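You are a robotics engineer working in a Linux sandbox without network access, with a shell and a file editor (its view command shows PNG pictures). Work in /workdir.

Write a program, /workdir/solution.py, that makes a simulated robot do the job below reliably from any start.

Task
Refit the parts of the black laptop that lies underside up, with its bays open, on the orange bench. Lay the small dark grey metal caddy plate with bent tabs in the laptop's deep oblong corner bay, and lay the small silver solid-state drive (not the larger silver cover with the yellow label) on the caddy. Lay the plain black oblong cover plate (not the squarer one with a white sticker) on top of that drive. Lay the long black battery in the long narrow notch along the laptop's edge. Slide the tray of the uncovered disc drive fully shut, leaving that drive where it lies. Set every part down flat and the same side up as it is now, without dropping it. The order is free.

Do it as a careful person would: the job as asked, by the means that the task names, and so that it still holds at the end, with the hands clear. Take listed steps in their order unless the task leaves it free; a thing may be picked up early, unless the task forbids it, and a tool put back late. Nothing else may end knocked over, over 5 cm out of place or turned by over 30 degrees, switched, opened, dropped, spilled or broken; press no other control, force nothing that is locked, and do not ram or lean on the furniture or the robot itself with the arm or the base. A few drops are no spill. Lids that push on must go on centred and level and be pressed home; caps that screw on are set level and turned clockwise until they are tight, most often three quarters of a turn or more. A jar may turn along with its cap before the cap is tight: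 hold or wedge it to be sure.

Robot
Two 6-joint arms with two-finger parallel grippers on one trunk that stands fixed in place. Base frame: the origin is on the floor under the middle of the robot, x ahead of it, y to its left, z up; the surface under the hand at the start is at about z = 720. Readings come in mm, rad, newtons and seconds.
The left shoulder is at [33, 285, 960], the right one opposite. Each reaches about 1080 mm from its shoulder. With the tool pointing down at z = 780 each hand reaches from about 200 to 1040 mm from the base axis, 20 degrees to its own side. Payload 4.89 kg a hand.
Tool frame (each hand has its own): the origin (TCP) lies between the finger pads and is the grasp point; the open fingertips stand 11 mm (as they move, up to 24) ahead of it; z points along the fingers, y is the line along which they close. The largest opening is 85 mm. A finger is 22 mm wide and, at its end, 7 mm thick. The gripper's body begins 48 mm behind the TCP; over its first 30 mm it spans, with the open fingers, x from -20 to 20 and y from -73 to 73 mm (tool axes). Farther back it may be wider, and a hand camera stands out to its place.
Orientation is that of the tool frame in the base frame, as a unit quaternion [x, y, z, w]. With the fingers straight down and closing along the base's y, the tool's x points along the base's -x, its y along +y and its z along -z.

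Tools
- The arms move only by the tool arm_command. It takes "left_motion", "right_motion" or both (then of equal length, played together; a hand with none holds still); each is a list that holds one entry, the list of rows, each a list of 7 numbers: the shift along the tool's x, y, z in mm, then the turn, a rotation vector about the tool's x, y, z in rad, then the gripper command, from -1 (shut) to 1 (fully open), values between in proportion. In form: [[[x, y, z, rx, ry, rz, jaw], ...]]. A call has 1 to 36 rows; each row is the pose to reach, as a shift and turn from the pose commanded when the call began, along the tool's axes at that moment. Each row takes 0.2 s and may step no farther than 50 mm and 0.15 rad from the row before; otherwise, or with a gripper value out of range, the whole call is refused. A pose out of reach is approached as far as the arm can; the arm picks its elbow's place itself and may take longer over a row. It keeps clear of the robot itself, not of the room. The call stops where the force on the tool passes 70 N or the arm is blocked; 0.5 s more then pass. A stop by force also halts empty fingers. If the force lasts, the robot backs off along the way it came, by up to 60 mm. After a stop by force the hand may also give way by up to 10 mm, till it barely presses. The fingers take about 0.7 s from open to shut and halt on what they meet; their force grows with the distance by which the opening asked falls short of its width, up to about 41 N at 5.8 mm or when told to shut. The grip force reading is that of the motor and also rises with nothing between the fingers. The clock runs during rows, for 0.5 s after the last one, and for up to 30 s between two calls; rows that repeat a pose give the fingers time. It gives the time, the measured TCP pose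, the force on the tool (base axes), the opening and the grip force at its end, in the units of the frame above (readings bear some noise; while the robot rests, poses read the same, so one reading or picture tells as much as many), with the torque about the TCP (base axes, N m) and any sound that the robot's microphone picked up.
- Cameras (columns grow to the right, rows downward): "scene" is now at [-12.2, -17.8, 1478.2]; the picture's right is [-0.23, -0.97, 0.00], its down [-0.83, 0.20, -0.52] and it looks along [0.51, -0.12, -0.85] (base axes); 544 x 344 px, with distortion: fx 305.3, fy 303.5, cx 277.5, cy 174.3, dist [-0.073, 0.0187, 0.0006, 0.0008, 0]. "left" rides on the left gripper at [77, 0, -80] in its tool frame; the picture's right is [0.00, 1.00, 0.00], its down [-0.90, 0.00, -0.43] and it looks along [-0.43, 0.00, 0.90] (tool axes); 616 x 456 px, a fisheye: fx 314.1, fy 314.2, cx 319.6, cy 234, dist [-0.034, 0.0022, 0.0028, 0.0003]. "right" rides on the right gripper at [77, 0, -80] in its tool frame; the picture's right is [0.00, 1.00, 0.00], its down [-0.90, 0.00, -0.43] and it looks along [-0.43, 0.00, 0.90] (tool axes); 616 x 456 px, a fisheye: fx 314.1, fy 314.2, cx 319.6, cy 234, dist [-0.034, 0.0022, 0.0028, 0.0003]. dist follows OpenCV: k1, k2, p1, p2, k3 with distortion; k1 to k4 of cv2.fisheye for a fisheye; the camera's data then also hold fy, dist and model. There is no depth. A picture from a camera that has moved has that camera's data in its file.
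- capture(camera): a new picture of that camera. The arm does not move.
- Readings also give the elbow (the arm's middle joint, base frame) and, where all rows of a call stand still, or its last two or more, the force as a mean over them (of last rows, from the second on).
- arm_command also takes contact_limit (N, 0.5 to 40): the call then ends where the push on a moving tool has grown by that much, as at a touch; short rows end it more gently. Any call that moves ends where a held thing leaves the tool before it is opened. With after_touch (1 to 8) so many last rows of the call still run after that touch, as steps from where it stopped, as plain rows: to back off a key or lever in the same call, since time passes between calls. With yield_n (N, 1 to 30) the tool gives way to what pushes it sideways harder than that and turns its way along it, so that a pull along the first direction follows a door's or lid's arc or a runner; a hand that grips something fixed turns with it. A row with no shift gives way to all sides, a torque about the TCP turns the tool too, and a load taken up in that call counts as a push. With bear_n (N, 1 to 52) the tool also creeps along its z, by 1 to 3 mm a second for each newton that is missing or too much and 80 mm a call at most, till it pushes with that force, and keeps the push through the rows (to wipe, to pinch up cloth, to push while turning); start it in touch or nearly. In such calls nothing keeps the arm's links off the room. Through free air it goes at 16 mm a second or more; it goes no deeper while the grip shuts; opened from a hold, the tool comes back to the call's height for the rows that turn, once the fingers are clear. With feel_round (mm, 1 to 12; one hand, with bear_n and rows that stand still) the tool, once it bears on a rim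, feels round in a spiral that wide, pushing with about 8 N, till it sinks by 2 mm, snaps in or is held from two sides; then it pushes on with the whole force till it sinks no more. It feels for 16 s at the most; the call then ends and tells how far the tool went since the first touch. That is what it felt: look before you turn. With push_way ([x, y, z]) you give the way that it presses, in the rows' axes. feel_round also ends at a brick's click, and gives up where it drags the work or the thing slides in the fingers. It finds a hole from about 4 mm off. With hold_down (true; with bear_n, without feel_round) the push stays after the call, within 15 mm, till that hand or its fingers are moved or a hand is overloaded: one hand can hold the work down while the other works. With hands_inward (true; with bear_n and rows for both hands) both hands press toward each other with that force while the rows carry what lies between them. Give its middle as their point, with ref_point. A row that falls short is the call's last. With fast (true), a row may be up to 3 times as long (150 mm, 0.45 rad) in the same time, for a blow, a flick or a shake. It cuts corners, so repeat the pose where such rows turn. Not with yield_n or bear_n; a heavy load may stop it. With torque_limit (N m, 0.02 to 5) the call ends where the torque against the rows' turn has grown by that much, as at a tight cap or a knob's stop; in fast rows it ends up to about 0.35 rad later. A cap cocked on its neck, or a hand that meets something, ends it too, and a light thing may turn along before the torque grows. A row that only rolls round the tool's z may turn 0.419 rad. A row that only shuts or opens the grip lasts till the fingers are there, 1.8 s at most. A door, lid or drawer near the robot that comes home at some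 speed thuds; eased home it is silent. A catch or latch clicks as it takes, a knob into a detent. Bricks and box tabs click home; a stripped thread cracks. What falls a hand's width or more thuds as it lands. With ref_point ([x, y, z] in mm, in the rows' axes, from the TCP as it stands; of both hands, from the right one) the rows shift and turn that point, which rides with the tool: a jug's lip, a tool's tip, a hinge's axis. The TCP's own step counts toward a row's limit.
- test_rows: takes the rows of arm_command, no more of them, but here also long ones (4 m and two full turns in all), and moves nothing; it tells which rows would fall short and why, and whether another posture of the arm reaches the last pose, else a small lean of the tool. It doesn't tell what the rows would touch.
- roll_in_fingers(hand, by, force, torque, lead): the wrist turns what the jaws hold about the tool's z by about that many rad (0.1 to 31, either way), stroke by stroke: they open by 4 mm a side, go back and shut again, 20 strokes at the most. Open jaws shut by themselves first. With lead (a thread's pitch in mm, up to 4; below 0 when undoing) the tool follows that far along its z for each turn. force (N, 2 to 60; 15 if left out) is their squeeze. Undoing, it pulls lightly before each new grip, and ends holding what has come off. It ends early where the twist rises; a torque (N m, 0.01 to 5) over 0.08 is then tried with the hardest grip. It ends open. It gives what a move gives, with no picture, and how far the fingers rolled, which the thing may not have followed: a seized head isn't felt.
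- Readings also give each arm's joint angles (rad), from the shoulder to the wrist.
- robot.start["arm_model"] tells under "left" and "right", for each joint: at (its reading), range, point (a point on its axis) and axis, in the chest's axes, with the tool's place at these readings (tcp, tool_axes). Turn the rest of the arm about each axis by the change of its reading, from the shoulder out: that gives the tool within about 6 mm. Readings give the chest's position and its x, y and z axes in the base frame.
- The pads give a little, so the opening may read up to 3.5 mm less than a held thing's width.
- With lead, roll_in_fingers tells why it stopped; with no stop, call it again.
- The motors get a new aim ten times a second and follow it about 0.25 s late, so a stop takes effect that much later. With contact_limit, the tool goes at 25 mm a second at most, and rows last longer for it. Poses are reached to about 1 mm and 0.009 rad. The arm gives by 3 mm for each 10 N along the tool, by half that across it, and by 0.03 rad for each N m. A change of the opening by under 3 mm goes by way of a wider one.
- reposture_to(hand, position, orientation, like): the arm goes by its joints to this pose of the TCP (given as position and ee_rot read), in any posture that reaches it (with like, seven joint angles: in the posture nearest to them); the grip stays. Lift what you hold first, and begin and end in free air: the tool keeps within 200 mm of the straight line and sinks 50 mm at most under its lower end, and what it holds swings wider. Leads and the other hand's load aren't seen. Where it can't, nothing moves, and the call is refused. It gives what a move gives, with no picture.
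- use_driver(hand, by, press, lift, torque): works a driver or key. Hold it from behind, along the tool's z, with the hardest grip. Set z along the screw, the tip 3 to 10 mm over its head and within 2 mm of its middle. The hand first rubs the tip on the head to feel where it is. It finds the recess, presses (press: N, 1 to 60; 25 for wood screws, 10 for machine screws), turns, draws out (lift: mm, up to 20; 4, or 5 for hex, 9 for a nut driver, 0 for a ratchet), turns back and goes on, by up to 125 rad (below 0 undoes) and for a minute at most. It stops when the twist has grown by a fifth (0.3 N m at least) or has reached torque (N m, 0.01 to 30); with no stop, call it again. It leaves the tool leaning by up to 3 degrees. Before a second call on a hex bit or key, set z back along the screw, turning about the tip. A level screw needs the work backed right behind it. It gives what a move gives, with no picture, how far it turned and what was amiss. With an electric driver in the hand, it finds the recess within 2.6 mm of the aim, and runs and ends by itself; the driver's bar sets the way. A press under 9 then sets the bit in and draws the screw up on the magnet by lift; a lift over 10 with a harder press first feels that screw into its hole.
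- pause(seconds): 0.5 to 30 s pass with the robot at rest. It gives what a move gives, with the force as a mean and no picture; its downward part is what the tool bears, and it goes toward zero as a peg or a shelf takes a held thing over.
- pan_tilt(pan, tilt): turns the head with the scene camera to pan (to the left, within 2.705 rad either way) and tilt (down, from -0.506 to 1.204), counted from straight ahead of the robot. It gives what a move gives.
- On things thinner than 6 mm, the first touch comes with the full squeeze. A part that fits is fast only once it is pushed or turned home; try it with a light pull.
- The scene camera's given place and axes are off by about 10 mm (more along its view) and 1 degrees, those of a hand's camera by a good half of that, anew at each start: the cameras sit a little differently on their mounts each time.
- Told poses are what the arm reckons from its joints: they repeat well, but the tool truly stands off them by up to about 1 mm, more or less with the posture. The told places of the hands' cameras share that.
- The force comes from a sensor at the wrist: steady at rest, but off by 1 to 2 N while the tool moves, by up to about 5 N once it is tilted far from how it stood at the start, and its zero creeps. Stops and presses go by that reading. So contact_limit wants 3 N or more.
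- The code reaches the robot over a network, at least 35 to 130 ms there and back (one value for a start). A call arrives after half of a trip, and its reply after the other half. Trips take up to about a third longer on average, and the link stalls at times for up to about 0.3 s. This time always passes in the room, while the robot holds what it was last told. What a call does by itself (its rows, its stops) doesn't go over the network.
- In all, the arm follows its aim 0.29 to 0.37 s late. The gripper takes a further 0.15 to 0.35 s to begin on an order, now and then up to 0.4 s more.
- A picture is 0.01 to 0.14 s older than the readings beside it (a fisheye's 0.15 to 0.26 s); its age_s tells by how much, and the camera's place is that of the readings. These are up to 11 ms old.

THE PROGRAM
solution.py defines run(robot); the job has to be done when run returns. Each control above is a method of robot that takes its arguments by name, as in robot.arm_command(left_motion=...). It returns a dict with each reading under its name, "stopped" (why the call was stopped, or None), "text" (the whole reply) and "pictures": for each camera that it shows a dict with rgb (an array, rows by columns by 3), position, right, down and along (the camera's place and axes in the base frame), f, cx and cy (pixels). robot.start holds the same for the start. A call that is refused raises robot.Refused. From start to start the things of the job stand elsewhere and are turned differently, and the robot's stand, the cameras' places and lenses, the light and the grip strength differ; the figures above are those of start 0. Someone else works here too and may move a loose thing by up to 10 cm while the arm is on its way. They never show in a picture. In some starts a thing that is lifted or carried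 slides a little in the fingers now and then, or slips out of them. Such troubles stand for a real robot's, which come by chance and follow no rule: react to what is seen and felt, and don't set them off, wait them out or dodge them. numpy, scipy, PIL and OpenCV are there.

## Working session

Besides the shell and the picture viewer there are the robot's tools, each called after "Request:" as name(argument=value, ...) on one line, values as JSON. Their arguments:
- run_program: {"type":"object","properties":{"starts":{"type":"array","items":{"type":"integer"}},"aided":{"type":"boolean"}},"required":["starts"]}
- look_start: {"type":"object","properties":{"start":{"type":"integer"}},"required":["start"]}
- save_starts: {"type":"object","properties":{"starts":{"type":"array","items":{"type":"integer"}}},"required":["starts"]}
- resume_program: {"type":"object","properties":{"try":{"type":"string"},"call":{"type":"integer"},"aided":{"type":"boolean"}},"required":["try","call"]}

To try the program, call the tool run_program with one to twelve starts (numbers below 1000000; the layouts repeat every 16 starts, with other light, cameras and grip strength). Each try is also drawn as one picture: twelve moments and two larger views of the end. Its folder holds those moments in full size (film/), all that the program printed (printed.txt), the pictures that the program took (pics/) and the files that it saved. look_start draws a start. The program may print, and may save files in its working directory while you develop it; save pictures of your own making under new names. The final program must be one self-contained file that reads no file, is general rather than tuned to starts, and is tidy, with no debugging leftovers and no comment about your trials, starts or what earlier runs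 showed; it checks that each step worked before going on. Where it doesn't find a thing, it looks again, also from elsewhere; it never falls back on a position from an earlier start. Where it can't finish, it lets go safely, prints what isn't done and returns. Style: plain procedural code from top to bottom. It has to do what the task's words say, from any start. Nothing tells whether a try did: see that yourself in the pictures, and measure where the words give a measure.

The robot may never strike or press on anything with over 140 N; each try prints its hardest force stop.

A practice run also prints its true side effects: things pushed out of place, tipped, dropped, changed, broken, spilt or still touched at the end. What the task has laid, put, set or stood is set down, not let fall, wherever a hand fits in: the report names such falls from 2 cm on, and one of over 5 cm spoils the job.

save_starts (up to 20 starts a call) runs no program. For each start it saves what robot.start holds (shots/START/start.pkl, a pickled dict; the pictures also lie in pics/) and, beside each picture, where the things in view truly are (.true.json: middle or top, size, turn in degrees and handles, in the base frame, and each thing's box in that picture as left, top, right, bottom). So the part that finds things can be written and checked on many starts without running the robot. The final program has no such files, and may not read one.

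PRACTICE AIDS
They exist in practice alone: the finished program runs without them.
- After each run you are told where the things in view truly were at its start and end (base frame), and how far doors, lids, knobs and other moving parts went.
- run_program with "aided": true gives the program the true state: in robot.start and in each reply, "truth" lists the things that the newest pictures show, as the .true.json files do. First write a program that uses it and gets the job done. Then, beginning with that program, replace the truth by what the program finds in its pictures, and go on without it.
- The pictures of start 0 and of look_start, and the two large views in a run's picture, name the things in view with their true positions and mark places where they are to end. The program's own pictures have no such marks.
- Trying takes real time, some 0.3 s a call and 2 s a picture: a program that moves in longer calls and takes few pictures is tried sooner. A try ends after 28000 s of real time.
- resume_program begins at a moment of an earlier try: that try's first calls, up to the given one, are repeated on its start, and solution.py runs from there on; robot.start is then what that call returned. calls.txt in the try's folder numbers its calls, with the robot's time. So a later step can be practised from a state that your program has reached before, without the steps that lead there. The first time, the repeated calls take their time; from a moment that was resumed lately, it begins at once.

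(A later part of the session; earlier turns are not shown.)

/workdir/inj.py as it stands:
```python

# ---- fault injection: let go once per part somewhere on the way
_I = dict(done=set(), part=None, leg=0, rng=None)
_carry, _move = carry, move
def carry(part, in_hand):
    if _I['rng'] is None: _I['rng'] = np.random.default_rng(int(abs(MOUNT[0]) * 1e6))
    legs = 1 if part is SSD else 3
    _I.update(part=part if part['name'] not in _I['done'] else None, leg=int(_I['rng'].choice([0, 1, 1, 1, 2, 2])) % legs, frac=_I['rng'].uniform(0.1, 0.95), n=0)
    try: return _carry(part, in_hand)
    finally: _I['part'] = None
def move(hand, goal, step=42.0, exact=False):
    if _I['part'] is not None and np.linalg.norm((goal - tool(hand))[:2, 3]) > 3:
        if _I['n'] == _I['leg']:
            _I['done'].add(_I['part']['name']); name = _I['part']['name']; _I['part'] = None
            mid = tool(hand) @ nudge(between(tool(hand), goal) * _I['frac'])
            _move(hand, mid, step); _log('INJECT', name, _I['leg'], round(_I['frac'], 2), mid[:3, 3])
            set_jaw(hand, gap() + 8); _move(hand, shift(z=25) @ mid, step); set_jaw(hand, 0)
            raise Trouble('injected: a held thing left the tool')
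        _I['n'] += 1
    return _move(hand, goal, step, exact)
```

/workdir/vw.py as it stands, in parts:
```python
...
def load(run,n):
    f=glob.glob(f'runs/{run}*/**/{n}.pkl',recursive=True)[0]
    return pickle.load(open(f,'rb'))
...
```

Request:
run_program(starts=[66,67,68,69,70,71,72,73])

```text
start 66: the program ran to its end; ended at 517 s after 255 calls; force stops 0; side effects: none; picture: runs/017_start66/film.png
truly, at the start (base frame, mm): disk caddy middle [350.0, 262.0, 723.0], turned -89.0 degrees; laptop disk bay top [640.0, -74.0, 739.0], turned -85.0 degrees; solid-state drive middle [948.0, 83.0, 747.0], turned -103.0 degrees; laptop battery middle [399.0, -225.0, 730.0], turned -93.0 degrees; laptop battery bay top [783.0, 56.0, 735.0], turned -85.0 degrees; service cover middle [286.0, -199.0, 721.0], turned 152.0 degrees; disc tray middle [653.0, 189.0, 756.0], slid to 60.0 (shut 0.0, open 95.0); red meter plug middle [601.0, 366.0, 758.0], turned -102.0 degrees; range dial middle [637.0, 402.0, 756.0], turned to -0.0 degrees (shut 0.0, open 330.0); zero knob middle [654.0, 358.0, 755.0], turned to -0.0 degrees (shut -90.0, open 90.0); black meter plug middle [618.0, 446.0, 758.0], turned -102.0 degrees; test lead middle [657.0, 414.0, 748.0]; test lead middle [557.0, 375.0, 730.0]; multimeter middle [673.0, 393.0, 737.0], turned -102.0 degrees; network plug middle [553.0, 406.0, 724.0], turned -137.0 degrees; laser sled middle [626.0, 197.0, 760.0], slid to 0.0 (shut 0.0, open 16.0)
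truly, at the end (base frame, mm): laptop disk bay top [640.0, -74.0, 739.0], turned -85.0 degrees; laptop battery middle [784.0, 56.0, 745.0], turned 95.0 degrees; laptop battery bay top [783.0, 56.0, 735.0], turned -85.0 degrees; service cover middle [638.0, -58.0, 753.0], turned -175.0 degrees; disc tray middle [659.0, 128.0, 756.0], slid to 0.0 (shut 0.0, open 95.0); near memory clip middle [667.0, 12.0, 748.0], turned to 0.0 degrees (shut 0.0, open 4.0); memory module middle [701.0, 20.0, 746.0], turned -85.0 degrees; opened laptop middle [696.0, 31.0, 740.0], turned -85.0 degrees; far memory clip middle [736.0, 18.0, 748.0], turned to 0.0 degrees (shut 0.0, open 4.0); mains tester middle [672.0, -161.0, 727.0], turned 5.0 degrees; black laptop lid middle [695.0, 31.0, 723.0], turned to -0.0 degrees (shut 0.0, open 125.0); flat screwdriver middle [715.0, -171.0, 729.0], turned 11.0 degrees; disc drive middle [660.0, 109.0, 758.0], turned -85.0 degrees; drive spindle middle [660.0, 111.0, 760.0], turned to -0.0 degrees (shut 0.0, open 360.0); hair dryer cord middle [543.0, -203.0, 726.0]; laser sled middle [632.0, 136.0, 760.0], slid to 0.0 (shut 0.0, open 16.0)
truly, parts that move: disc tray slides from 0 (shut) to 95 (open) mm: 60 at the start, 0 to 60 on the way, 0 at the end; range dial turns from 0 (shut) to 330 (open) degrees: -0 at the start, -0 to -0 on the way, -0 at the end; zero knob turns from -90 (shut) to 90 (open) degrees: -0 at the start, -0 to -0 on the way, -0 at the end; laser sled slides from 0 (shut) to 16 (open) mm: 0 at the start, 0 to 0 on the way, 0 at the end; drive spindle turns from 0 (shut) to 360 (open) degrees: -0 at the start, -0 to -0 on the way, -0 at the end; clear case lid turns from 0 (shut) to 180 (open) degrees: 180 at the start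, 180 to 180 on the way, 180 at the end; tweezer arm turns from 0 (shut) to 3 (open) degrees: -0 at the start, -0 to -0 on the way, -0 at the end; near memory clip turns from 0 (shut) to 4 (open) degrees: 0 at the start, 0 to 0 on the way, 0 at the end
All parts are in place and the tray is shut.

start 67: the program ran to its end; ended at 504 s after 252 calls; force stops 0; side effects: none; picture: runs/017_start67/film.png
truly, at the start (base frame, mm): disk caddy middle [311.0, 162.0, 723.0], turned 142.0 degrees; laptop disk bay top [640.0, -124.0, 739.0], turned -85.0 degrees; solid-state drive middle [948.0, 33.0, 747.0], turned -103.0 degrees; laptop battery middle [382.0, -120.0, 730.0], turned -176.0 degrees; laptop battery bay top [783.0, 6.0, 735.0], turned -85.0 degrees; service cover middle [309.0, -298.0, 721.0], turned 102.0 degrees; disc tray middle [653.0, 139.0, 756.0], slid to 60.0 (shut 0.0, open 95.0); zero knob middle [654.0, 308.0, 755.0], turned to -0.0 degrees (shut -90.0, open 90.0); red meter plug middle [601.0, 316.0, 758.0], turned -102.0 degrees; range dial middle [637.0, 352.0, 756.0], turned to -0.0 degrees (shut 0.0, open 330.0); laser sled middle [626.0, 147.0, 760.0], slid to 0.0 (shut 0.0, open 16.0); test lead middle [657.0, 364.0, 748.0]; multimeter middle [673.0, 343.0, 737.0], turned -102.0 degrees; black meter plug middle [618.0, 396.0, 758.0], turned -102.0 degrees; drive spindle middle [655.0, 122.0, 760.0], turned to -0.0 degrees (shut 0.0, open 360.0); test lead middle [557.0, 325.0, 730.0]
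truly, at the end (base frame, mm): laptop disk bay top [640.0, -124.0, 739.0], turned -85.0 degrees; laptop battery middle [785.0, 6.0, 745.0], turned 95.0 degrees; laptop battery bay top [783.0, 6.0, 735.0], turned -85.0 degrees; service cover middle [639.0, -108.0, 753.0], turned 5.0 degrees; disc tray middle [659.0, 78.0, 756.0], slid to 0.0 (shut 0.0, open 95.0); near memory clip middle [667.0, -38.0, 748.0], turned to 0.0 degrees (shut 0.0, open 4.0); memory module middle [701.0, -30.0, 746.0], turned -85.0 degrees; opened laptop middle [696.0, -19.0, 740.0], turned -85.0 degrees; far memory clip middle [736.0, -32.0, 748.0], turned to 0.0 degrees (shut 0.0, open 4.0); mains tester middle [672.0, -211.0, 727.0], turned 5.0 degrees; black laptop lid middle [695.0, -19.0, 723.0], turned to -0.0 degrees (shut 0.0, open 125.0); flat screwdriver middle [715.0, -221.0, 729.0], turned 11.0 degrees; disc drive middle [661.0, 59.0, 758.0], turned -85.0 degrees; drive spindle middle [660.0, 61.0, 760.0], turned to -0.0 degrees (shut 0.0, open 360.0); hair dryer cord middle [543.0, -253.0, 726.0]; laser sled middle [632.0, 86.0, 760.0], slid to 0.0 (shut 0.0, open 16.0)
truly, parts that move: disc tray slides from 0 (shut) to 95 (open) mm: 60 at the start, 0 to 60 on the way, 0 at the end; zero knob turns from -90 (shut) to 90 (open) degrees: -0 at the start, -0 to -0 on the way, -0 at the end; range dial turns from 0 (shut) to 330 (open) degrees: -0 at the start, -0 to -0 on the way, -0 at the end; laser sled slides from 0 (shut) to 16 (open) mm: 0 at the start, 0 to 0 on the way, 0 at the end; drive spindle turns from 0 (shut) to 360 (open) degrees: -0 at the start, -0 to -0 on the way, -0 at the end; clear case lid turns from 0 (shut) to 180 (open) degrees: 180 at the start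, 180 to 180 on the way, 180 at the end; tweezer arm turns from 0 (shut) to 3 (open) degrees: -0 at the start, -0 to -0 on the way, -0 at the end; near memory clip turns from 0 (shut) to 4 (open) degrees: 0 at the start, 0 to 0 on the way, 0 at the end
All parts are in place and the tray is shut.

start 68: the program ran to its end; ended at 497 s after 247 calls; force stops 0; side effects: none; picture: runs/017_start68/film.png
truly, at the start (base frame, mm): disk caddy middle [276.0, 124.0, 723.0], turned 5.0 degrees; laptop disk bay top [590.0, -74.0, 739.0], turned -85.0 degrees; solid-state drive middle [898.0, 83.0, 747.0], turned -103.0 degrees; laptop battery middle [366.0, -146.0, 730.0], turned -49.0 degrees; laptop battery bay top [733.0, 56.0, 735.0], turned -85.0 degrees; service cover middle [345.0, -319.0, 721.0], turned 86.0 degrees; disc tray middle [603.0, 189.0, 756.0], slid to 60.0 (shut 0.0, open 95.0); red heat switch middle [788.0, 302.0, 764.0], turned to -14.0 degrees (shut -14.0, open 14.0); white blower switch middle [804.0, 308.0, 768.0], turned to -14.0 degrees (shut -14.0, open 14.0); zero knob middle [604.0, 358.0, 755.0], turned to -0.0 degrees (shut -90.0, open 90.0); drive spindle middle [605.0, 172.0, 760.0], turned to -0.0 degrees (shut 0.0, open 360.0); laser sled middle [576.0, 197.0, 760.0], slid to 0.0 (shut 0.0, open 16.0); driver bit middle [540.0, -312.0, 747.0], turned -87.0 degrees; screw case middle [585.0, -319.0, 750.0], turned -91.0 degrees; red meter plug middle [551.0, 366.0, 758.0], turned -102.0 degrees; range dial middle [587.0, 402.0, 756.0], turned to -0.0 degrees (shut 0.0, open 330.0)
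truly, at the end (base frame, mm): laptop disk bay top [590.0, -74.0, 739.0], turned -85.0 degrees; laptop battery middle [735.0, 56.0, 745.0], turned 95.0 degrees; laptop battery bay top [733.0, 56.0, 735.0], turned -85.0 degrees; service cover middle [589.0, -58.0, 753.0], turned 5.0 degrees; disc tray middle [609.0, 128.0, 756.0], slid to 0.0 (shut 0.0, open 95.0); near memory clip middle [617.0, 12.0, 748.0], turned to 0.0 degrees (shut 0.0, open 4.0); memory module middle [651.0, 20.0, 746.0], turned -85.0 degrees; opened laptop middle [646.0, 31.0, 740.0], turned -85.0 degrees; mains tester middle [622.0, -161.0, 727.0], turned 5.0 degrees; far memory clip middle [686.0, 18.0, 748.0], turned to 0.0 degrees (shut 0.0, open 4.0); black laptop lid middle [645.0, 31.0, 723.0], turned to -0.0 degrees (shut 0.0, open 125.0); flat screwdriver middle [665.0, -171.0, 729.0], turned 11.0 degrees; disc drive middle [610.0, 108.0, 758.0], turned -85.0 degrees; drive spindle middle [610.0, 110.0, 760.0], turned to 0.0 degrees (shut 0.0, open 360.0); hair dryer cord middle [493.0, -203.0, 726.0]; laser sled middle [582.0, 136.0, 760.0], slid to 0.0 (shut 0.0, open 16.0)
truly, parts that move: disc tray slides from 0 (shut) to 95 (open) mm: 60 at the start, -0 to 60 on the way, 0 at the end; red heat switch turns from -14 (shut) to 14 (open) degrees: -14 at the start, -14 to -14 on the way, -14 at the end; white blower switch turns from -14 (shut) to 14 (open) degrees: -14 at the start, -14 to -14 on the way, -14 at the end; zero knob turns from -90 (shut) to 90 (open) degrees: -0 at the start, -0 to -0 on the way, -0 at the end; drive spindle turns from 0 (shut) to 360 (open) degrees: -0 at the start, -0 to -0 on the way, 0 at the end; laser sled slides from 0 (shut) to 16 (open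) mm: 0 at the start, 0 to 0 on the way, 0 at the end; range dial turns from 0 (shut) to 330 (open) degrees: -0 at the start, -0 to -0 on the way, -0 at the end; near memory clip turns from 0 (shut) to 4 (open) degrees: 0 at the start, 0 to 0 on the way, 0 at the end
All parts are in place and the tray is shut.

start 69: the program ran to its end; ended at 501 s after 249 calls; force stops 0; side effects: none; picture: runs/017_start69/film.png
truly, at the start (base frame, mm): disk caddy middle [375.0, 67.0, 723.0], turned -32.0 degrees; laptop disk bay top [640.0, -74.0, 739.0], turned -85.0 degrees; solid-state drive middle [948.0, 83.0, 747.0], turned -103.0 degrees; laptop battery middle [334.0, -99.0, 730.0], turned -159.0 degrees; laptop battery bay top [783.0, 56.0, 735.0], turned -85.0 degrees; service cover middle [406.0, -286.0, 721.0], turned 96.0 degrees; disc tray middle [653.0, 189.0, 756.0], slid to 60.0 (shut 0.0, open 95.0); zero knob middle [654.0, 358.0, 755.0], turned to -0.0 degrees (shut -90.0, open 90.0); laser sled middle [626.0, 197.0, 760.0], slid to 0.0 (shut 0.0, open 16.0); red meter plug middle [601.0, 366.0, 758.0], turned -102.0 degrees; drive spindle middle [655.0, 172.0, 760.0], turned to -0.0 degrees (shut 0.0, open 360.0); range dial middle [637.0, 402.0, 756.0], turned to -0.0 degrees (shut 0.0, open 330.0); red heat switch middle [838.0, 302.0, 764.0], turned to -14.0 degrees (shut -14.0, open 14.0); white blower switch middle [854.0, 308.0, 768.0], turned to -14.0 degrees (shut -14.0, open 14.0); test lead middle [657.0, 414.0, 748.0]; multimeter middle [673.0, 393.0, 737.0], turned -102.0 degrees
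truly, at the end (base frame, mm): laptop disk bay top [640.0, -74.0, 739.0], turned -85.0 degrees; laptop battery middle [784.0, 56.0, 745.0], turned 95.0 degrees; laptop battery bay top [783.0, 56.0, 735.0], turned -85.0 degrees; service cover middle [638.0, -59.0, 753.0], turned 5.0 degrees; disc tray middle [658.0, 124.0, 756.0], slid to 0.0 (shut 0.0, open 95.0); near memory clip middle [667.0, 12.0, 748.0], turned to 0.0 degrees (shut 0.0, open 4.0); memory module middle [701.0, 20.0, 746.0], turned -85.0 degrees; opened laptop middle [696.0, 31.0, 740.0], turned -85.0 degrees; mains tester middle [672.0, -161.0, 727.0], turned 5.0 degrees; far memory clip middle [736.0, 18.0, 748.0], turned to 0.0 degrees (shut 0.0, open 4.0); black laptop lid middle [695.0, 31.0, 723.0], turned to -0.0 degrees (shut 0.0, open 125.0); flat screwdriver middle [715.0, -171.0, 729.0], turned 11.0 degrees; disc drive middle [660.0, 105.0, 758.0], turned -85.0 degrees; drive spindle middle [660.0, 107.0, 760.0], turned to 0.0 degrees (shut 0.0, open 360.0); laser sled middle [632.0, 132.0, 760.0], slid to 0.0 (shut 0.0, open 16.0); hair dryer cord middle [543.0, -203.0, 726.0]
truly, parts that move: disc tray slides from 0 (shut) to 95 (open) mm: 60 at the start, 0 to 60 on the way, 0 at the end; zero knob turns from -90 (shut) to 90 (open) degrees: -0 at the start, -0 to -0 on the way, -0 at the end; laser sled slides from 0 (shut) to 16 (open) mm: 0 at the start, 0 to 0 on the way, 0 at the end; drive spindle turns from 0 (shut) to 360 (open) degrees: -0 at the start, -0 to -0 on the way, 0 at the end; range dial turns from 0 (shut) to 330 (open) degrees: -0 at the start, -0 to -0 on the way, -0 at the end; red heat switch turns from -14 (shut) to 14 (open) degrees: -14 at the start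, -14 to -14 on the way, -14 at the end; white blower switch turns from -14 (shut) to 14 (open) degrees: -14 at the start, -14 to -14 on the way, -14 at the end; clear case lid turns from 0 (shut) to 180 (open) degrees: 180 at the start, 180 to 180 on the way, 180 at the end
All parts are in place and the tray is shut.

start 70: the program ran to its end; ended at 486 s after 246 calls; force stops 0; side effects: none; picture: runs/017_start70/film.png
truly, at the start (base frame, mm): disk caddy middle [311.0, 77.0, 723.0], turned 152.0 degrees; laptop disk bay top [640.0, -74.0, 739.0], turned -85.0 degrees; solid-state drive middle [948.0, 83.0, 747.0], turned -103.0 degrees; laptop battery middle [448.0, -27.0, 730.0], turned 104.0 degrees; laptop battery bay top [783.0, 56.0, 735.0], turned -85.0 degrees; service cover middle [434.0, -315.0, 721.0], turned -149.0 degrees; disc tray middle [653.0, 189.0, 756.0], slid to 60.0 (shut 0.0, open 95.0); laser sled middle [626.0, 197.0, 760.0], slid to 0.0 (shut 0.0, open 16.0); drive spindle middle [655.0, 172.0, 760.0], turned to -0.0 degrees (shut 0.0, open 360.0); driver bit middle [590.0, -312.0, 747.0], turned -87.0 degrees; screw case middle [635.0, -319.0, 750.0], turned -91.0 degrees; prying pick middle [679.0, -306.0, 745.0], turned -91.0 degrees; red meter plug middle [601.0, 366.0, 758.0], turned -102.0 degrees; zero knob middle [654.0, 358.0, 755.0], turned to -0.0 degrees (shut -90.0, open 90.0); flat screwdriver middle [715.0, -171.0, 729.0], turned 11.0 degrees; hair dryer cord middle [543.0, -203.0, 726.0]
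truly, at the end (base frame, mm): laptop disk bay top [640.0, -74.0, 739.0], turned -85.0 degrees; laptop battery middle [785.0, 55.0, 745.0], turned 95.0 degrees; laptop battery bay top [783.0, 56.0, 735.0], turned -85.0 degrees; service cover middle [638.0, -58.0, 753.0], turned -175.0 degrees; disc tray middle [659.0, 126.0, 756.0], slid to 0.0 (shut 0.0, open 95.0); near memory clip middle [667.0, 12.0, 748.0], turned to 0.0 degrees (shut 0.0, open 4.0); memory module middle [701.0, 20.0, 746.0], turned -85.0 degrees; opened laptop middle [696.0, 31.0, 740.0], turned -85.0 degrees; mains tester middle [672.0, -161.0, 727.0], turned 5.0 degrees; far memory clip middle [736.0, 18.0, 748.0], turned to 0.0 degrees (shut 0.0, open 4.0); black laptop lid middle [695.0, 31.0, 723.0], turned to -0.0 degrees (shut 0.0, open 125.0); flat screwdriver middle [715.0, -171.0, 729.0], turned 11.0 degrees; disc drive middle [660.0, 107.0, 758.0], turned -85.0 degrees; drive spindle middle [660.0, 109.0, 760.0], turned to 0.0 degrees (shut 0.0, open 360.0); hair dryer cord middle [543.0, -203.0, 726.0]; laser sled middle [632.0, 134.0, 760.0], slid to 0.0 (shut 0.0, open 16.0)
truly, parts that move: disc tray slides from 0 (shut) to 95 (open) mm: 60 at the start, -0 to 60 on the way, 0 at the end; laser sled slides from 0 (shut) to 16 (open) mm: 0 at the start, 0 to 0 on the way, 0 at the end; drive spindle turns from 0 (shut) to 360 (open) degrees: -0 at the start, -0 to -0 on the way, 0 at the end; zero knob turns from -90 (shut) to 90 (open) degrees: -0 at the start, -0 to -0 on the way, -0 at the end; range dial turns from 0 (shut) to 330 (open) degrees: -0 at the start, -0 to -0 on the way, -0 at the end; clear case lid turns from 0 (shut) to 180 (open) degrees: 180 at the start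, 180 to 180 on the way, 180 at the end; tweezer arm turns from 0 (shut) to 3 (open) degrees: -0 at the start, -0 to -0 on the way, -0 at the end; near memory clip turns from 0 (shut) to 4 (open) degrees: 0 at the start, 0 to 0 on the way, 0 at the end
All parts are in place and the tray is shut.

start 71: the program ran to its end; ended at 501 s after 248 calls; force stops 0; side effects: none; picture: runs/017_start71/film.png
truly, at the start (base frame, mm): disk caddy middle [375.0, 216.0, 723.0], turned -58.0 degrees; laptop disk bay top [590.0, -74.0, 739.0], turned -85.0 degrees; solid-state drive middle [898.0, 83.0, 747.0], turned -103.0 degrees; laptop battery middle [346.0, -93.0, 730.0], turned -166.0 degrees; laptop battery bay top [733.0, 56.0, 735.0], turned -85.0 degrees; service cover middle [347.0, -267.0, 721.0], turned 1.0 degrees; disc tray middle [603.0, 189.0, 756.0], slid to 60.0 (shut 0.0, open 95.0); red heat switch middle [788.0, 302.0, 764.0], turned to -14.0 degrees (shut -14.0, open 14.0); flat screwdriver middle [665.0, -171.0, 729.0], turned 11.0 degrees; white blower switch middle [804.0, 308.0, 768.0], turned to -14.0 degrees (shut -14.0, open 14.0); mains tester middle [622.0, -161.0, 727.0], turned 5.0 degrees; barrel plug middle [779.0, -234.0, 726.0], turned -163.0 degrees; prying pick middle [629.0, -306.0, 745.0], turned -91.0 degrees; zero knob middle [604.0, 358.0, 755.0], turned to -0.0 degrees (shut -90.0, open 90.0); range dial middle [587.0, 402.0, 756.0], turned to -0.0 degrees (shut 0.0, open 330.0); microphone plug middle [744.0, 383.0, 729.0], turned -128.0 degrees
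truly, at the end (base frame, mm): laptop disk bay top [590.0, -74.0, 739.0], turned -85.0 degrees; laptop battery middle [734.0, 56.0, 745.0], turned 95.0 degrees; laptop battery bay top [733.0, 56.0, 735.0], turned -85.0 degrees; service cover middle [587.0, -59.0, 753.0], turned 5.0 degrees; disc tray middle [609.0, 126.0, 756.0], slid to 0.0 (shut 0.0, open 95.0); near memory clip middle [617.0, 12.0, 748.0], turned to 0.0 degrees (shut 0.0, open 4.0); memory module middle [651.0, 20.0, 746.0], turned -85.0 degrees; opened laptop middle [646.0, 31.0, 740.0], turned -85.0 degrees; mains tester middle [622.0, -161.0, 727.0], turned 5.0 degrees; far memory clip middle [686.0, 18.0, 748.0], turned to 0.0 degrees (shut 0.0, open 4.0); black laptop lid middle [645.0, 31.0, 723.0], turned to -0.0 degrees (shut 0.0, open 125.0); flat screwdriver middle [665.0, -171.0, 729.0], turned 11.0 degrees; disc drive middle [610.0, 107.0, 758.0], turned -85.0 degrees; drive spindle middle [610.0, 109.0, 760.0], turned to -0.0 degrees (shut 0.0, open 360.0); hair dryer cord middle [493.0, -203.0, 726.0]; laser sled middle [582.0, 134.0, 760.0], slid to 0.0 (shut 0.0, open 16.0)
truly, parts that move: disc tray slides from 0 (shut) to 95 (open) mm: 60 at the start, -0 to 60 on the way, 0 at the end; red heat switch turns from -14 (shut) to 14 (open) degrees: -14 at the start, -14 to -14 on the way, -14 at the end; white blower switch turns from -14 (shut) to 14 (open) degrees: -14 at the start, -14 to -14 on the way, -14 at the end; zero knob turns from -90 (shut) to 90 (open) degrees: -0 at the start, -0 to -0 on the way, -0 at the end; range dial turns from 0 (shut) to 330 (open) degrees: -0 at the start, -0 to -0 on the way, -0 at the end; laser sled slides from 0 (shut) to 16 (open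) mm: 0 at the start, 0 to 0 on the way, 0 at the end; drive spindle turns from 0 (shut) to 360 (open) degrees: -0 at the start, -0 to -0 on the way, -0 at the end; near memory clip turns from 0 (shut) to 4 (open) degrees: 0 at the start, 0 to 0 on the way, 0 at the end
All parts are in place and the tray is shut.

start 72: the program ran to its end; ended at 512 s after 247 calls; force stops 0; side effects: none; picture: runs/017_start72/film.png
truly, at the start (base frame, mm): disk caddy middle [280.0, 64.0, 723.0], turned -73.0 degrees; laptop disk bay top [640.0, -74.0, 739.0], turned -85.0 degrees; solid-state drive middle [948.0, 83.0, 747.0], turned -103.0 degrees; laptop battery middle [426.0, 7.0, 730.0], turned -81.0 degrees; laptop battery bay top [783.0, 56.0, 735.0], turned -85.0 degrees; service cover middle [436.0, -313.0, 721.0], turned 158.0 degrees; disc tray middle [653.0, 189.0, 756.0], slid to 60.0 (shut 0.0, open 95.0); laser sled middle [626.0, 197.0, 760.0], slid to 0.0 (shut 0.0, open 16.0); drive spindle middle [655.0, 172.0, 760.0], turned to -0.0 degrees (shut 0.0, open 360.0); red meter plug middle [601.0, 366.0, 758.0], turned -102.0 degrees; zero knob middle [654.0, 358.0, 755.0], turned to -0.0 degrees (shut -90.0, open 90.0); range dial middle [637.0, 402.0, 756.0], turned to -0.0 degrees (shut 0.0, open 330.0); disc drive middle [660.0, 110.0, 758.0], turned -85.0 degrees; test lead middle [557.0, 375.0, 730.0]; screw case middle [635.0, -319.0, 750.0], turned -91.0 degrees; test lead middle [657.0, 414.0, 748.0]
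truly, at the end (base frame, mm): laptop disk bay top [640.0, -74.0, 739.0], turned -85.0 degrees; laptop battery middle [785.0, 56.0, 745.0], turned 95.0 degrees; laptop battery bay top [783.0, 56.0, 735.0], turned -85.0 degrees; service cover middle [639.0, -59.0, 753.0], turned -175.0 degrees; disc tray middle [659.0, 126.0, 756.0], slid to 0.0 (shut 0.0, open 95.0); near memory clip middle [667.0, 12.0, 748.0], turned to 0.0 degrees (shut 0.0, open 4.0); memory module middle [701.0, 20.0, 746.0], turned -85.0 degrees; opened laptop middle [696.0, 31.0, 740.0], turned -85.0 degrees; mains tester middle [672.0, -161.0, 727.0], turned 5.0 degrees; far memory clip middle [736.0, 18.0, 748.0], turned to 0.0 degrees (shut 0.0, open 4.0); black laptop lid middle [695.0, 31.0, 723.0], turned to -0.0 degrees (shut 0.0, open 125.0); flat screwdriver middle [715.0, -171.0, 729.0], turned 11.0 degrees; disc drive middle [661.0, 106.0, 758.0], turned -86.0 degrees; drive spindle middle [661.0, 108.0, 760.0], turned to -0.0 degrees (shut 0.0, open 360.0); hair dryer cord middle [543.0, -203.0, 726.0]; laser sled middle [633.0, 134.0, 760.0], slid to 0.0 (shut 0.0, open 16.0)
truly, parts that move: disc tray slides from 0 (shut) to 95 (open) mm: 60 at the start, -0 to 60 on the way, 0 at the end; laser sled slides from 0 (shut) to 16 (open) mm: 0 at the start, 0 to 0 on the way, 0 at the end; drive spindle turns from 0 (shut) to 360 (open) degrees: -0 at the start, -0 to -0 on the way, -0 at the end; zero knob turns from -90 (shut) to 90 (open) degrees: -0 at the start, -0 to -0 on the way, -0 at the end; range dial turns from 0 (shut) to 330 (open) degrees: -0 at the start, -0 to -0 on the way, -0 at the end; clear case lid turns from 0 (shut) to 180 (open) degrees: 180 at the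 start, 180 to 180 on the way, 180 at the end; tweezer arm turns from 0 (shut) to 3 (open) degrees: -0 at the start, -0 to -0 on the way, -0 at the end; near memory clip turns from 0 (shut) to 4 (open) degrees: 0 at the start, 0 to 0 on the way, 0 at the end
All parts are in place and the tray is shut.

start 73: the program ran to its end; ended at 492 s after 244 calls; force stops 0; side effects: none; picture: runs/017_start73/film.png
truly, at the start (base frame, mm): disk caddy middle [316.0, 269.0, 723.0], turned -15.0 degrees; laptop disk bay top [640.0, -74.0, 739.0], turned -85.0 degrees; solid-state drive middle [948.0, 83.0, 747.0], turned -103.0 degrees; laptop battery middle [329.0, -24.0, 730.0], turned 132.0 degrees; laptop battery bay top [783.0, 56.0, 735.0], turned -85.0 degrees; service cover middle [369.0, -281.0, 721.0], turned 132.0 degrees; disc tray middle [653.0, 189.0, 756.0], slid to 60.0 (shut 0.0, open 95.0); zero knob middle [654.0, 358.0, 755.0], turned to -0.0 degrees (shut -90.0, open 90.0); range dial middle [637.0, 402.0, 756.0], turned to -0.0 degrees (shut 0.0, open 330.0); test lead middle [657.0, 414.0, 748.0]; multimeter middle [673.0, 393.0, 737.0], turned -102.0 degrees; red meter plug middle [601.0, 366.0, 758.0], turned -102.0 degrees; black meter plug middle [618.0, 446.0, 758.0], turned -102.0 degrees; hair dryer cord middle [543.0, -203.0, 726.0]; jack socket middle [768.0, 384.0, 726.0], turned -120.0 degrees; test probe middle [783.0, 449.0, 741.0], turned -59.0 degrees
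truly, at the end (base frame, mm): laptop disk bay top [640.0, -74.0, 739.0], turned -85.0 degrees; laptop battery middle [784.0, 56.0, 745.0], turned 95.0 degrees; laptop battery bay top [783.0, 56.0, 735.0], turned -85.0 degrees; service cover middle [638.0, -58.0, 753.0], turned -175.0 degrees; disc tray middle [658.0, 127.0, 756.0], slid to 0.0 (shut 0.0, open 95.0); near memory clip middle [667.0, 12.0, 748.0], turned to 0.0 degrees (shut 0.0, open 4.0); memory module middle [701.0, 20.0, 746.0], turned -85.0 degrees; opened laptop middle [696.0, 31.0, 740.0], turned -85.0 degrees; far memory clip middle [736.0, 18.0, 748.0], turned to 0.0 degrees (shut 0.0, open 4.0); mains tester middle [672.0, -161.0, 727.0], turned 5.0 degrees; black laptop lid middle [695.0, 31.0, 723.0], turned to -0.0 degrees (shut 0.0, open 125.0); flat screwdriver middle [715.0, -171.0, 729.0], turned 11.0 degrees; disc drive middle [660.0, 108.0, 758.0], turned -85.0 degrees; drive spindle middle [660.0, 110.0, 760.0], turned to -0.0 degrees (shut 0.0, open 360.0); hair dryer cord middle [543.0, -203.0, 726.0]; laser sled middle [632.0, 135.0, 760.0], slid to 0.0 (shut 0.0, open 16.0)
truly, parts that move: disc tray slides from 0 (shut) to 95 (open) mm: 60 at the start, -0 to 60 on the way, 0 at the end; zero knob turns from -90 (shut) to 90 (open) degrees: -0 at the start, -0 to -0 on the way, -0 at the end; range dial turns from 0 (shut) to 330 (open) degrees: -0 at the start, -0 to -0 on the way, -0 at the end; red heat switch turns from -14 (shut) to 14 (open) degrees: -14 at the start, -14 to -14 on the way, -14 at the end; laser sled slides from 0 (shut) to 16 (open) mm: 0 at the start, 0 to 0 on the way, 0 at the end; drive spindle turns from 0 (shut) to 360 (open) degrees: -0 at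 the start, -0 to -0 on the way, -0 at the end; clear case lid turns from 0 (shut) to 180 (open) degrees: 180 at the start, 180 to 180 on the way, 180 at the end; tweezer arm turns from 0 (shut) to 3 (open) degrees: -0 at the start, -0 to -0 on the way, -0 at the end
All parts are in place and the tray is shut.
```

View /workdir/runs/016_start60/film.png

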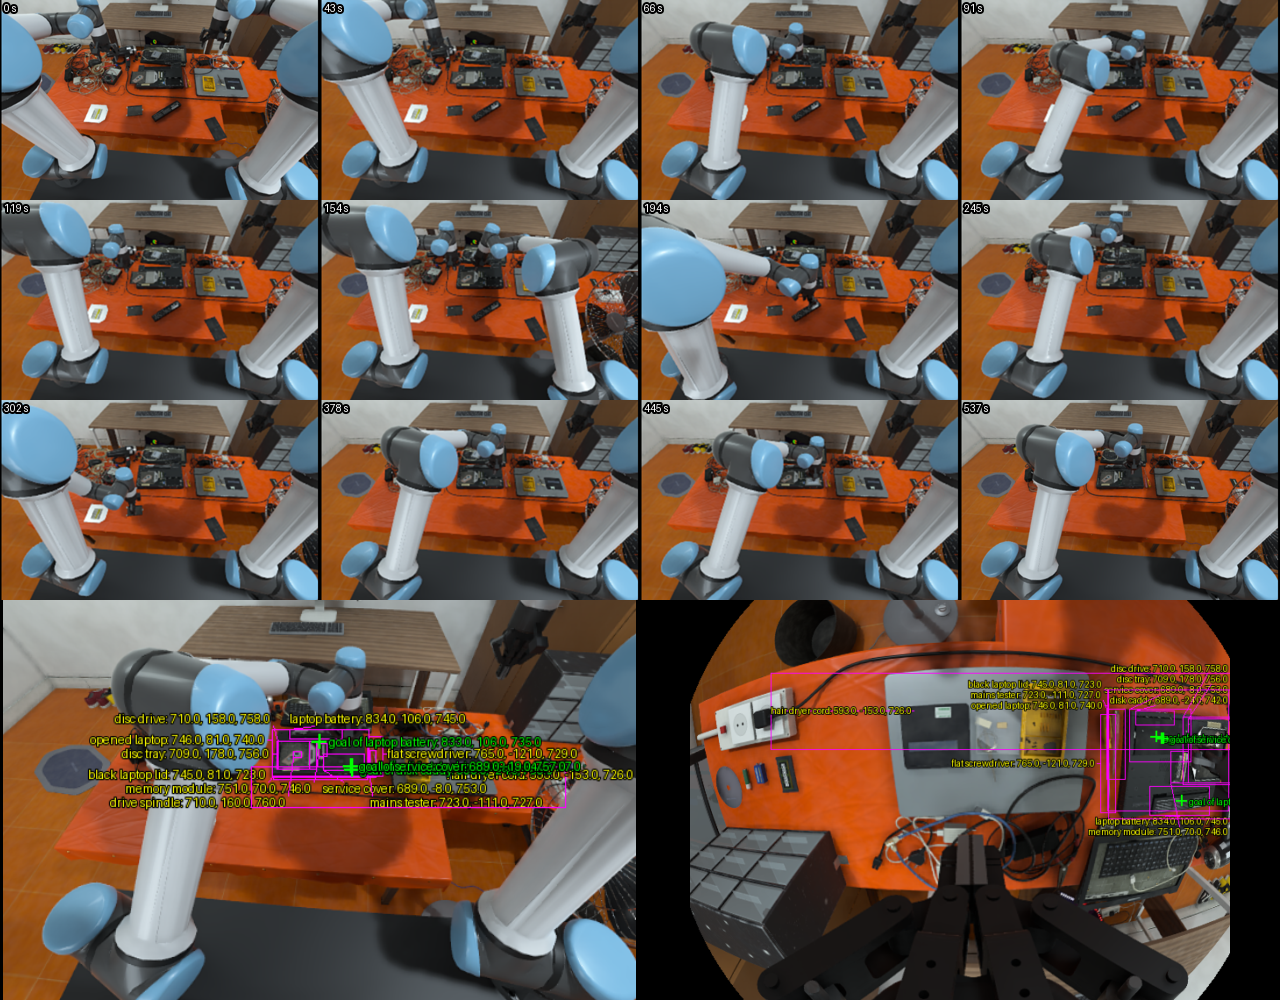

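```bash
cd /workdir && ls runs/016_start60/pics | tail -30 | tr '\n' ' '; ls runs/016_start60/pics | wc -l; tail -42 runs/016_start60/calls.txt | cut -c1-130
```

```text
180_left.json 180_left.png 197_left.json 197_left.png 213_left.json 213_left.png 221_left.json 221_left.png 223_left.json 223_left.png 228_left.json 228_left.png 236_left.json 236_left.png 250_left.json 250_left.png 256_left.json 256_left.png 264_left.json 264_left.png 266_left.json 266_left.png 268_left.json 268_left.png 270_left.json 270_left.png 274_left.json 274_left.png 281_left.json 281_left.png 94
210 450.5 s arm_command
211 462.5 s test_rows
212 464.9 s arm_command
213 468.4 s arm_command
214 468.5 s capture
215 472.0 s test_rows
216 473.6 s arm_command
217 475.0 s arm_command
218 476.8 s arm_command
219 479.3 s arm_command
220 479.5 s capture
221 481.8 s arm_command
222 487.1 s arm_command
223 488.5 s arm_command
224 490.7 s arm_command
225 492.5 s arm_command
226 494.1 s arm_command
227 494.2 s capture
228 498.7 s arm_command
229 498.8 s capture
230 501.5 s arm_command
231 501.6 s capture
232 503.2 s arm_command
233 503.3 s capture
234 505.3 s arm_command
235 506.7 s arm_command
236 509.8 s arm_command
237 509.9 s capture
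238 512.1 s arm_command
239 514.3 s arm_command
240 514.4 s test_rows
241 516.1 s arm_command
242 518.1 s arm_command
243 519.7 s arm_command
244 519.8 s capture
245 522.9 s arm_command
246 526.6 s arm_command
247 528.2 s arm_command
248 531.0 s arm_command
249 533.8 s arm_command
250 535.6 s arm_command
251 537.0 s arm_command
```

```bash
cd /workdir && cmp main.py solution.py && echo same && python3 - <<'EOF'
import cv2,glob,numpy as np,json
# the pictures taken to check each laid part: fingers wide open, after the picture with the part held down
for half,runs in enumerate((sorted(glob.glob('runs/016_*')),sorted(glob.glob('runs/017_*')))):
    rows=[]
    for r in runs:
        calls=[l.split() for l in open(r+'/calls.txt') if l.strip() and l.split()[0].isdigit()]
        fs=sorted(glob.glob(r+'/pics/*_left.png'))
        hit=[]
        bay=None
        P=[json.load(open(f[:-4]+'.json')) for f in fs]
        last=np.array(P[-1]['position'])
        for f,p in zip(fs,P):
            if np.linalg.norm(np.array(p['position'])-last)<32 and np.array(p['along'])@np.array(P[-1]['along'])>0.999: hit.append(f)
        print(r,[h.split('/')[-1][:3] for h in hit])
        ims=[cv2.resize((255*(cv2.imread(f)[80:380,130:500]/255.)**0.7).astype(np.uint8),None,fx=0.66,fy=0.66,interpolation=cv2.INTER_AREA) for f in hit[-3:]]
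        while len(ims)<3: ims.append(np.zeros((198,244,3),np.uint8))
        im=np.hstack(ims); cv2.putText(im,r[-2:],(4,18),0,0.6,(0,255,255),2); rows.append(im)
    cv2.imwrite(f'v/chk{half}.png',np.vstack([np.hstack(rows[i:i+2]) for i in range(0,8,2)]))
im=cv2.imread('runs/016_start60/film.png')[700:820,250:640]; cv2.imwrite('v/goal.png',cv2.resize(im,None,fx=3.5,fy=3.5,interpolation=cv2.INTER_CUBIC))
EOF
ls start0/pics shots 2>/dev/null | head -30 | tr '\n' ' '
```

```text
same
runs/016_start58 ['244', '289']
runs/016_start59 ['244', '289']
runs/016_start60 ['236', '281']
runs/016_start61 ['238', '283']
runs/016_start62 ['234', '279']
runs/016_start63 ['246', '291']
runs/016_start64 ['232', '278']
runs/016_start65 ['243', '290']
runs/017_start66 ['241', '286']
runs/017_start67 ['237', '283']
runs/017_start68 ['232', '278']
runs/017_start69 ['234', '280']
runs/017_start70 ['230', '276']
runs/017_start71 ['234', '279']
runs/017_start72 ['232', '278']
runs/017_start73 ['228', '274']
shots: 0 1 10 11 12 13 14 15 2 3 4 5 6 7 8 9  start0/pics: 000_left.json 000_left.png 000_right.json 000_right.png 000_scene.json 000_scene.png 
```

View /workdir/v/chk0.png

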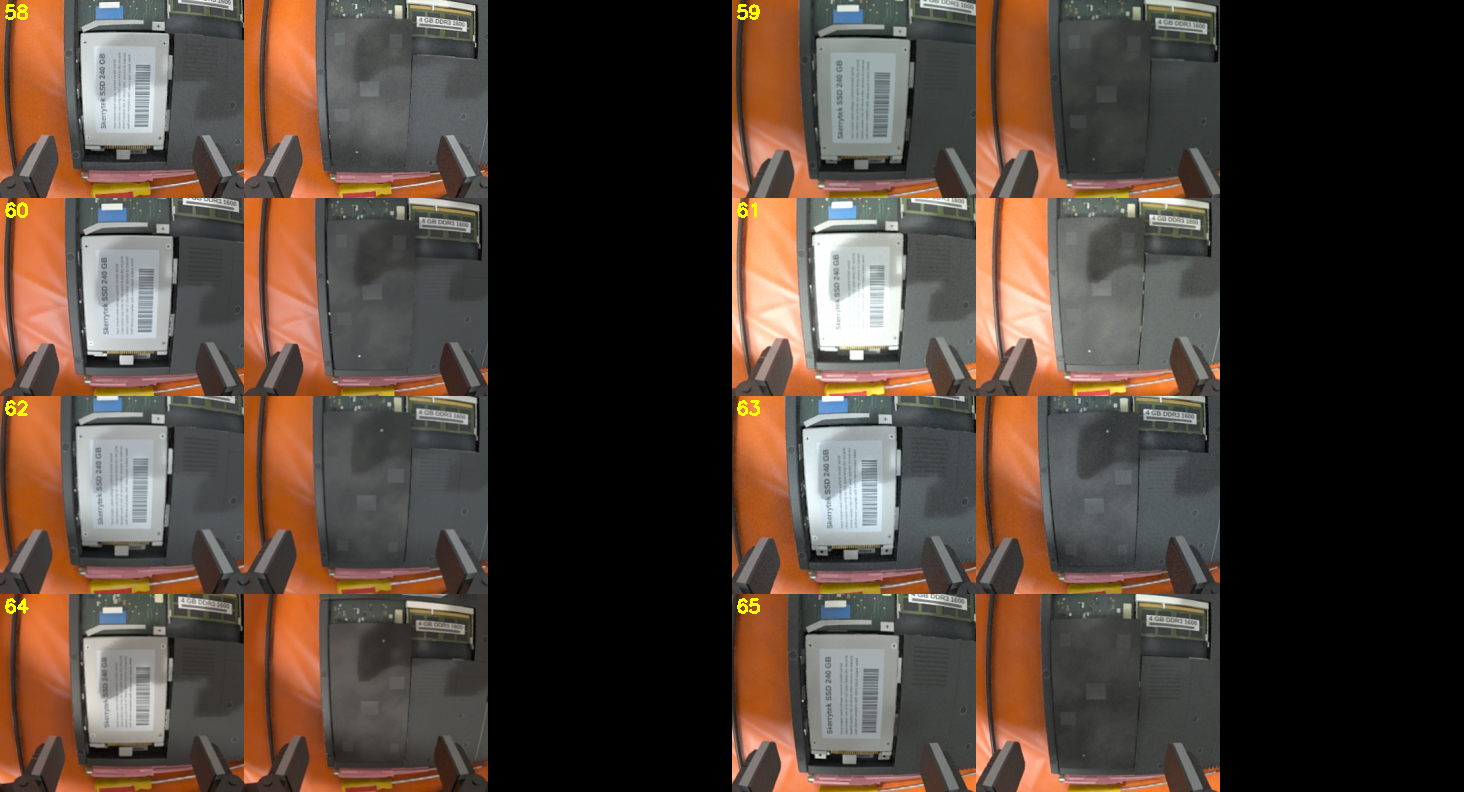

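View /workdir/v/chk1.png

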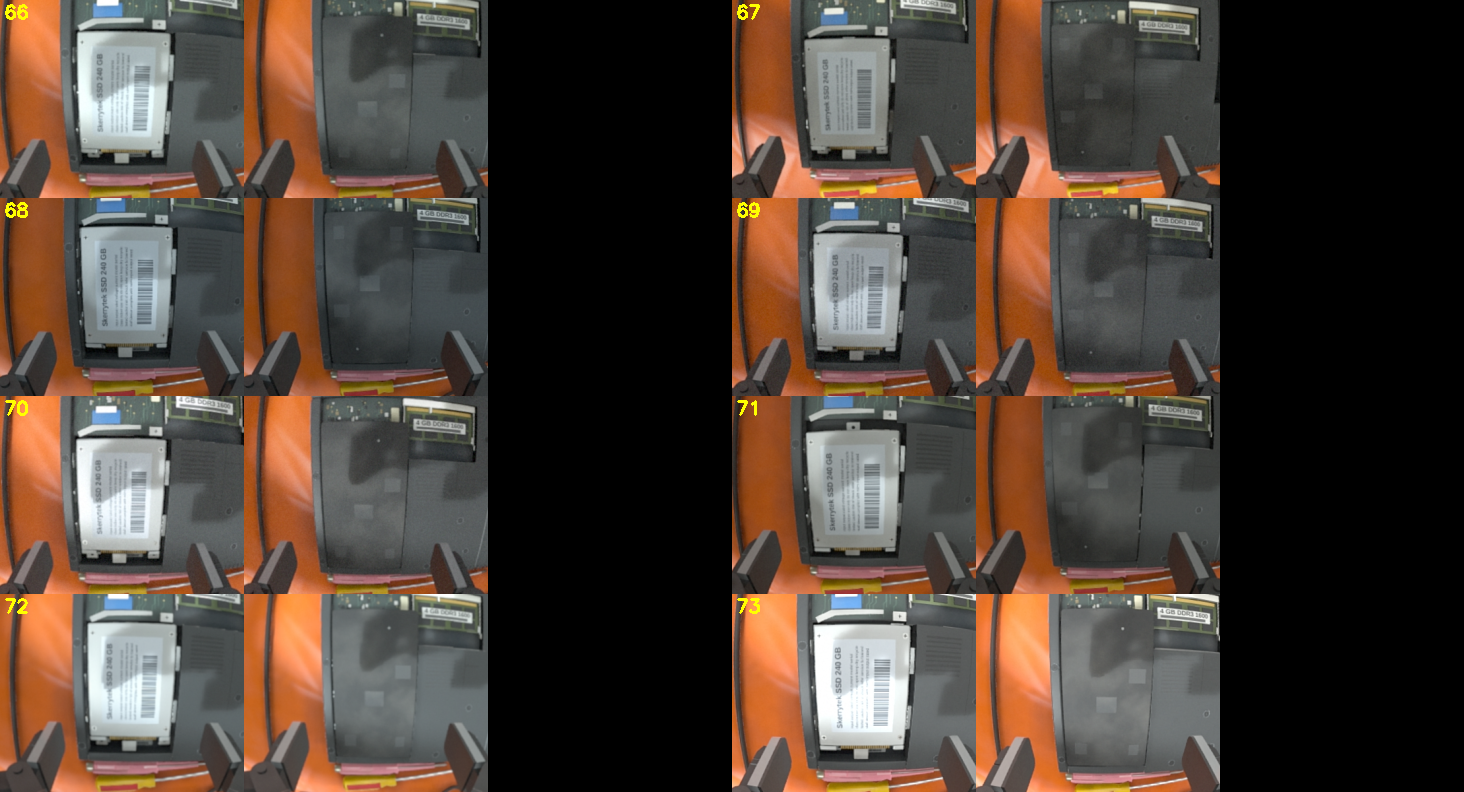

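View /workdir/v/goal.png

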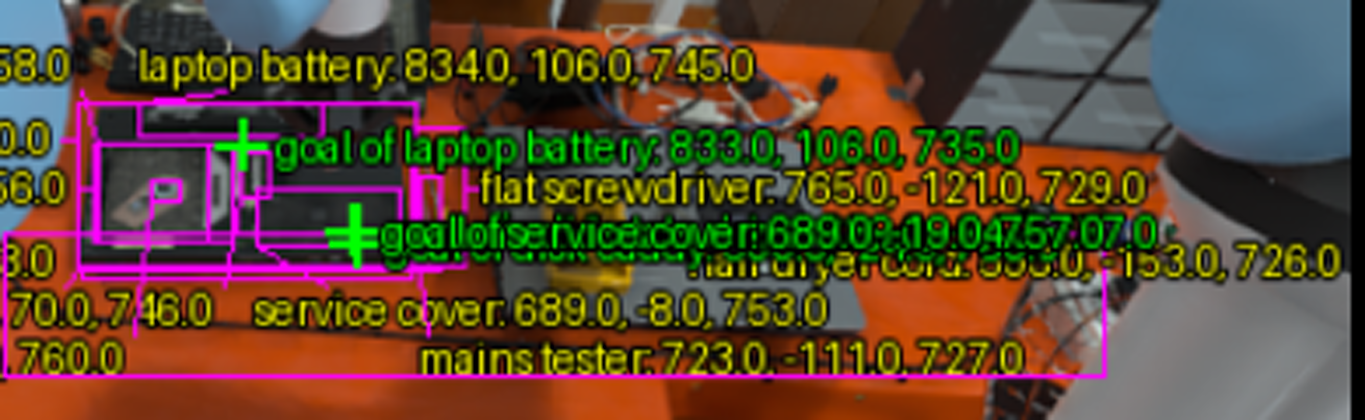

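```bash
cd /workdir && cp solution.py final_tested.py && cat main.py dbg.py inj.py > solution.py && python3 -c "import solution" && echo ok
```

```text
ok
```

Request:
run_program(starts=[49], aided=true)

```text
start 49: the program ran to its end; ended at 1210 s after 630 calls; force stops 0; side effects: none; picture: runs/018_start49/film.png
truly, at the start (base frame, mm): disk caddy middle [274.0, 15.0, 723.0], turned -127.0 degrees; laptop disk bay top [590.0, -124.0, 739.0], turned -85.0 degrees; solid-state drive middle [898.0, 33.0, 747.0], turned -103.0 degrees; laptop battery middle [380.0, -63.0, 730.0], turned -90.0 degrees; laptop battery bay top [733.0, 6.0, 735.0], turned -85.0 degrees; service cover middle [375.0, -348.0, 721.0], turned -60.0 degrees; disc tray middle [603.0, 139.0, 756.0], slid to 60.0 (shut 0.0, open 95.0); drive spindle middle [605.0, 122.0, 760.0], turned to -0.0 degrees (shut 0.0, open 360.0); laser sled middle [576.0, 147.0, 760.0], slid to 0.0 (shut 0.0, open 16.0); disc drive middle [610.0, 60.0, 758.0], turned -85.0 degrees; red heat switch middle [788.0, 252.0, 764.0], turned to -14.0 degrees (shut -14.0, open 14.0); zero knob middle [604.0, 308.0, 755.0], turned to -0.0 degrees (shut -90.0, open 90.0); white blower switch middle [804.0, 258.0, 768.0], turned to -14.0 degrees (shut -14.0, open 14.0); red meter plug middle [551.0, 316.0, 758.0], turned -102.0 degrees; range dial middle [587.0, 352.0, 756.0], turned to -0.0 degrees (shut 0.0, open 330.0); prying pick middle [629.0, -356.0, 745.0], turned -91.0 degrees
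truly, at the end (base frame, mm): laptop disk bay top [590.0, -124.0, 739.0], turned -85.0 degrees; laptop battery middle [479.0, -138.0, 735.0], turned 97.0 degrees; laptop battery bay top [733.0, 6.0, 735.0], turned -85.0 degrees; service cover middle [589.0, -108.0, 753.0], turned 5.0 degrees; disc tray middle [608.0, 78.0, 756.0], slid to 0.0 (shut 0.0, open 95.0); near memory clip middle [617.0, -38.0, 748.0], turned to 0.0 degrees (shut 0.0, open 4.0); memory module middle [651.0, -30.0, 746.0], turned -85.0 degrees; opened laptop middle [646.0, -19.0, 740.0], turned -85.0 degrees; far memory clip middle [686.0, -32.0, 748.0], turned to 0.0 degrees (shut 0.0, open 4.0); mains tester middle [622.0, -211.0, 727.0], turned 5.0 degrees; black laptop lid middle [645.0, -19.0, 723.0], turned to -0.0 degrees (shut 0.0, open 125.0); flat screwdriver middle [665.0, -221.0, 729.0], turned 11.0 degrees; disc drive middle [610.0, 58.0, 758.0], turned -85.0 degrees; drive spindle middle [610.0, 60.0, 760.0], turned to -0.0 degrees (shut 0.0, open 360.0); hair dryer cord middle [493.0, -253.0, 726.0]; laser sled middle [582.0, 86.0, 760.0], slid to 0.0 (shut 0.0, open 16.0)
truly, parts that move: disc tray slides from 0 (shut) to 95 (open) mm: 60 at the start, 0 to 60 on the way, 0 at the end; drive spindle turns from 0 (shut) to 360 (open) degrees: -0 at the start, -0 to -0 on the way, -0 at the end; laser sled slides from 0 (shut) to 16 (open) mm: 0 at the start, 0 to 0 on the way, 0 at the end; red heat switch turns from -14 (shut) to 14 (open) degrees: -14 at the start, -14 to -14 on the way, -14 at the end; zero knob turns from -90 (shut) to 90 (open) degrees: -0 at the start, -0 to -0 on the way, -0 at the end; white blower switch turns from -14 (shut) to 14 (open) degrees: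 -14 at the start, -14 to -14 on the way, -14 at the end; range dial turns from 0 (shut) to 330 (open) degrees: -0 at the start, -0 to -0 on the way, -0 at the end; clear case lid turns from 0 (shut) to 180 (open) degrees: 180 at the start, 180 to 180 on the way, 180 at the end
Trouble: injected: a held thing left the tool
Trouble: the battery wasn't found
Trouble: the battery wasn't found
Trouble: the battery wasn't found
Trouble: the battery wasn't found
Trouble: injected: a held thing left the tool
Trouble: injected: a held thing left the tool
Trouble: injected: a held thing left the tool
Trouble: something was in the fingers' way at the cover plate
Not done: the battery isn't in place
robot time 1210.4 calls 630 real 1257
```

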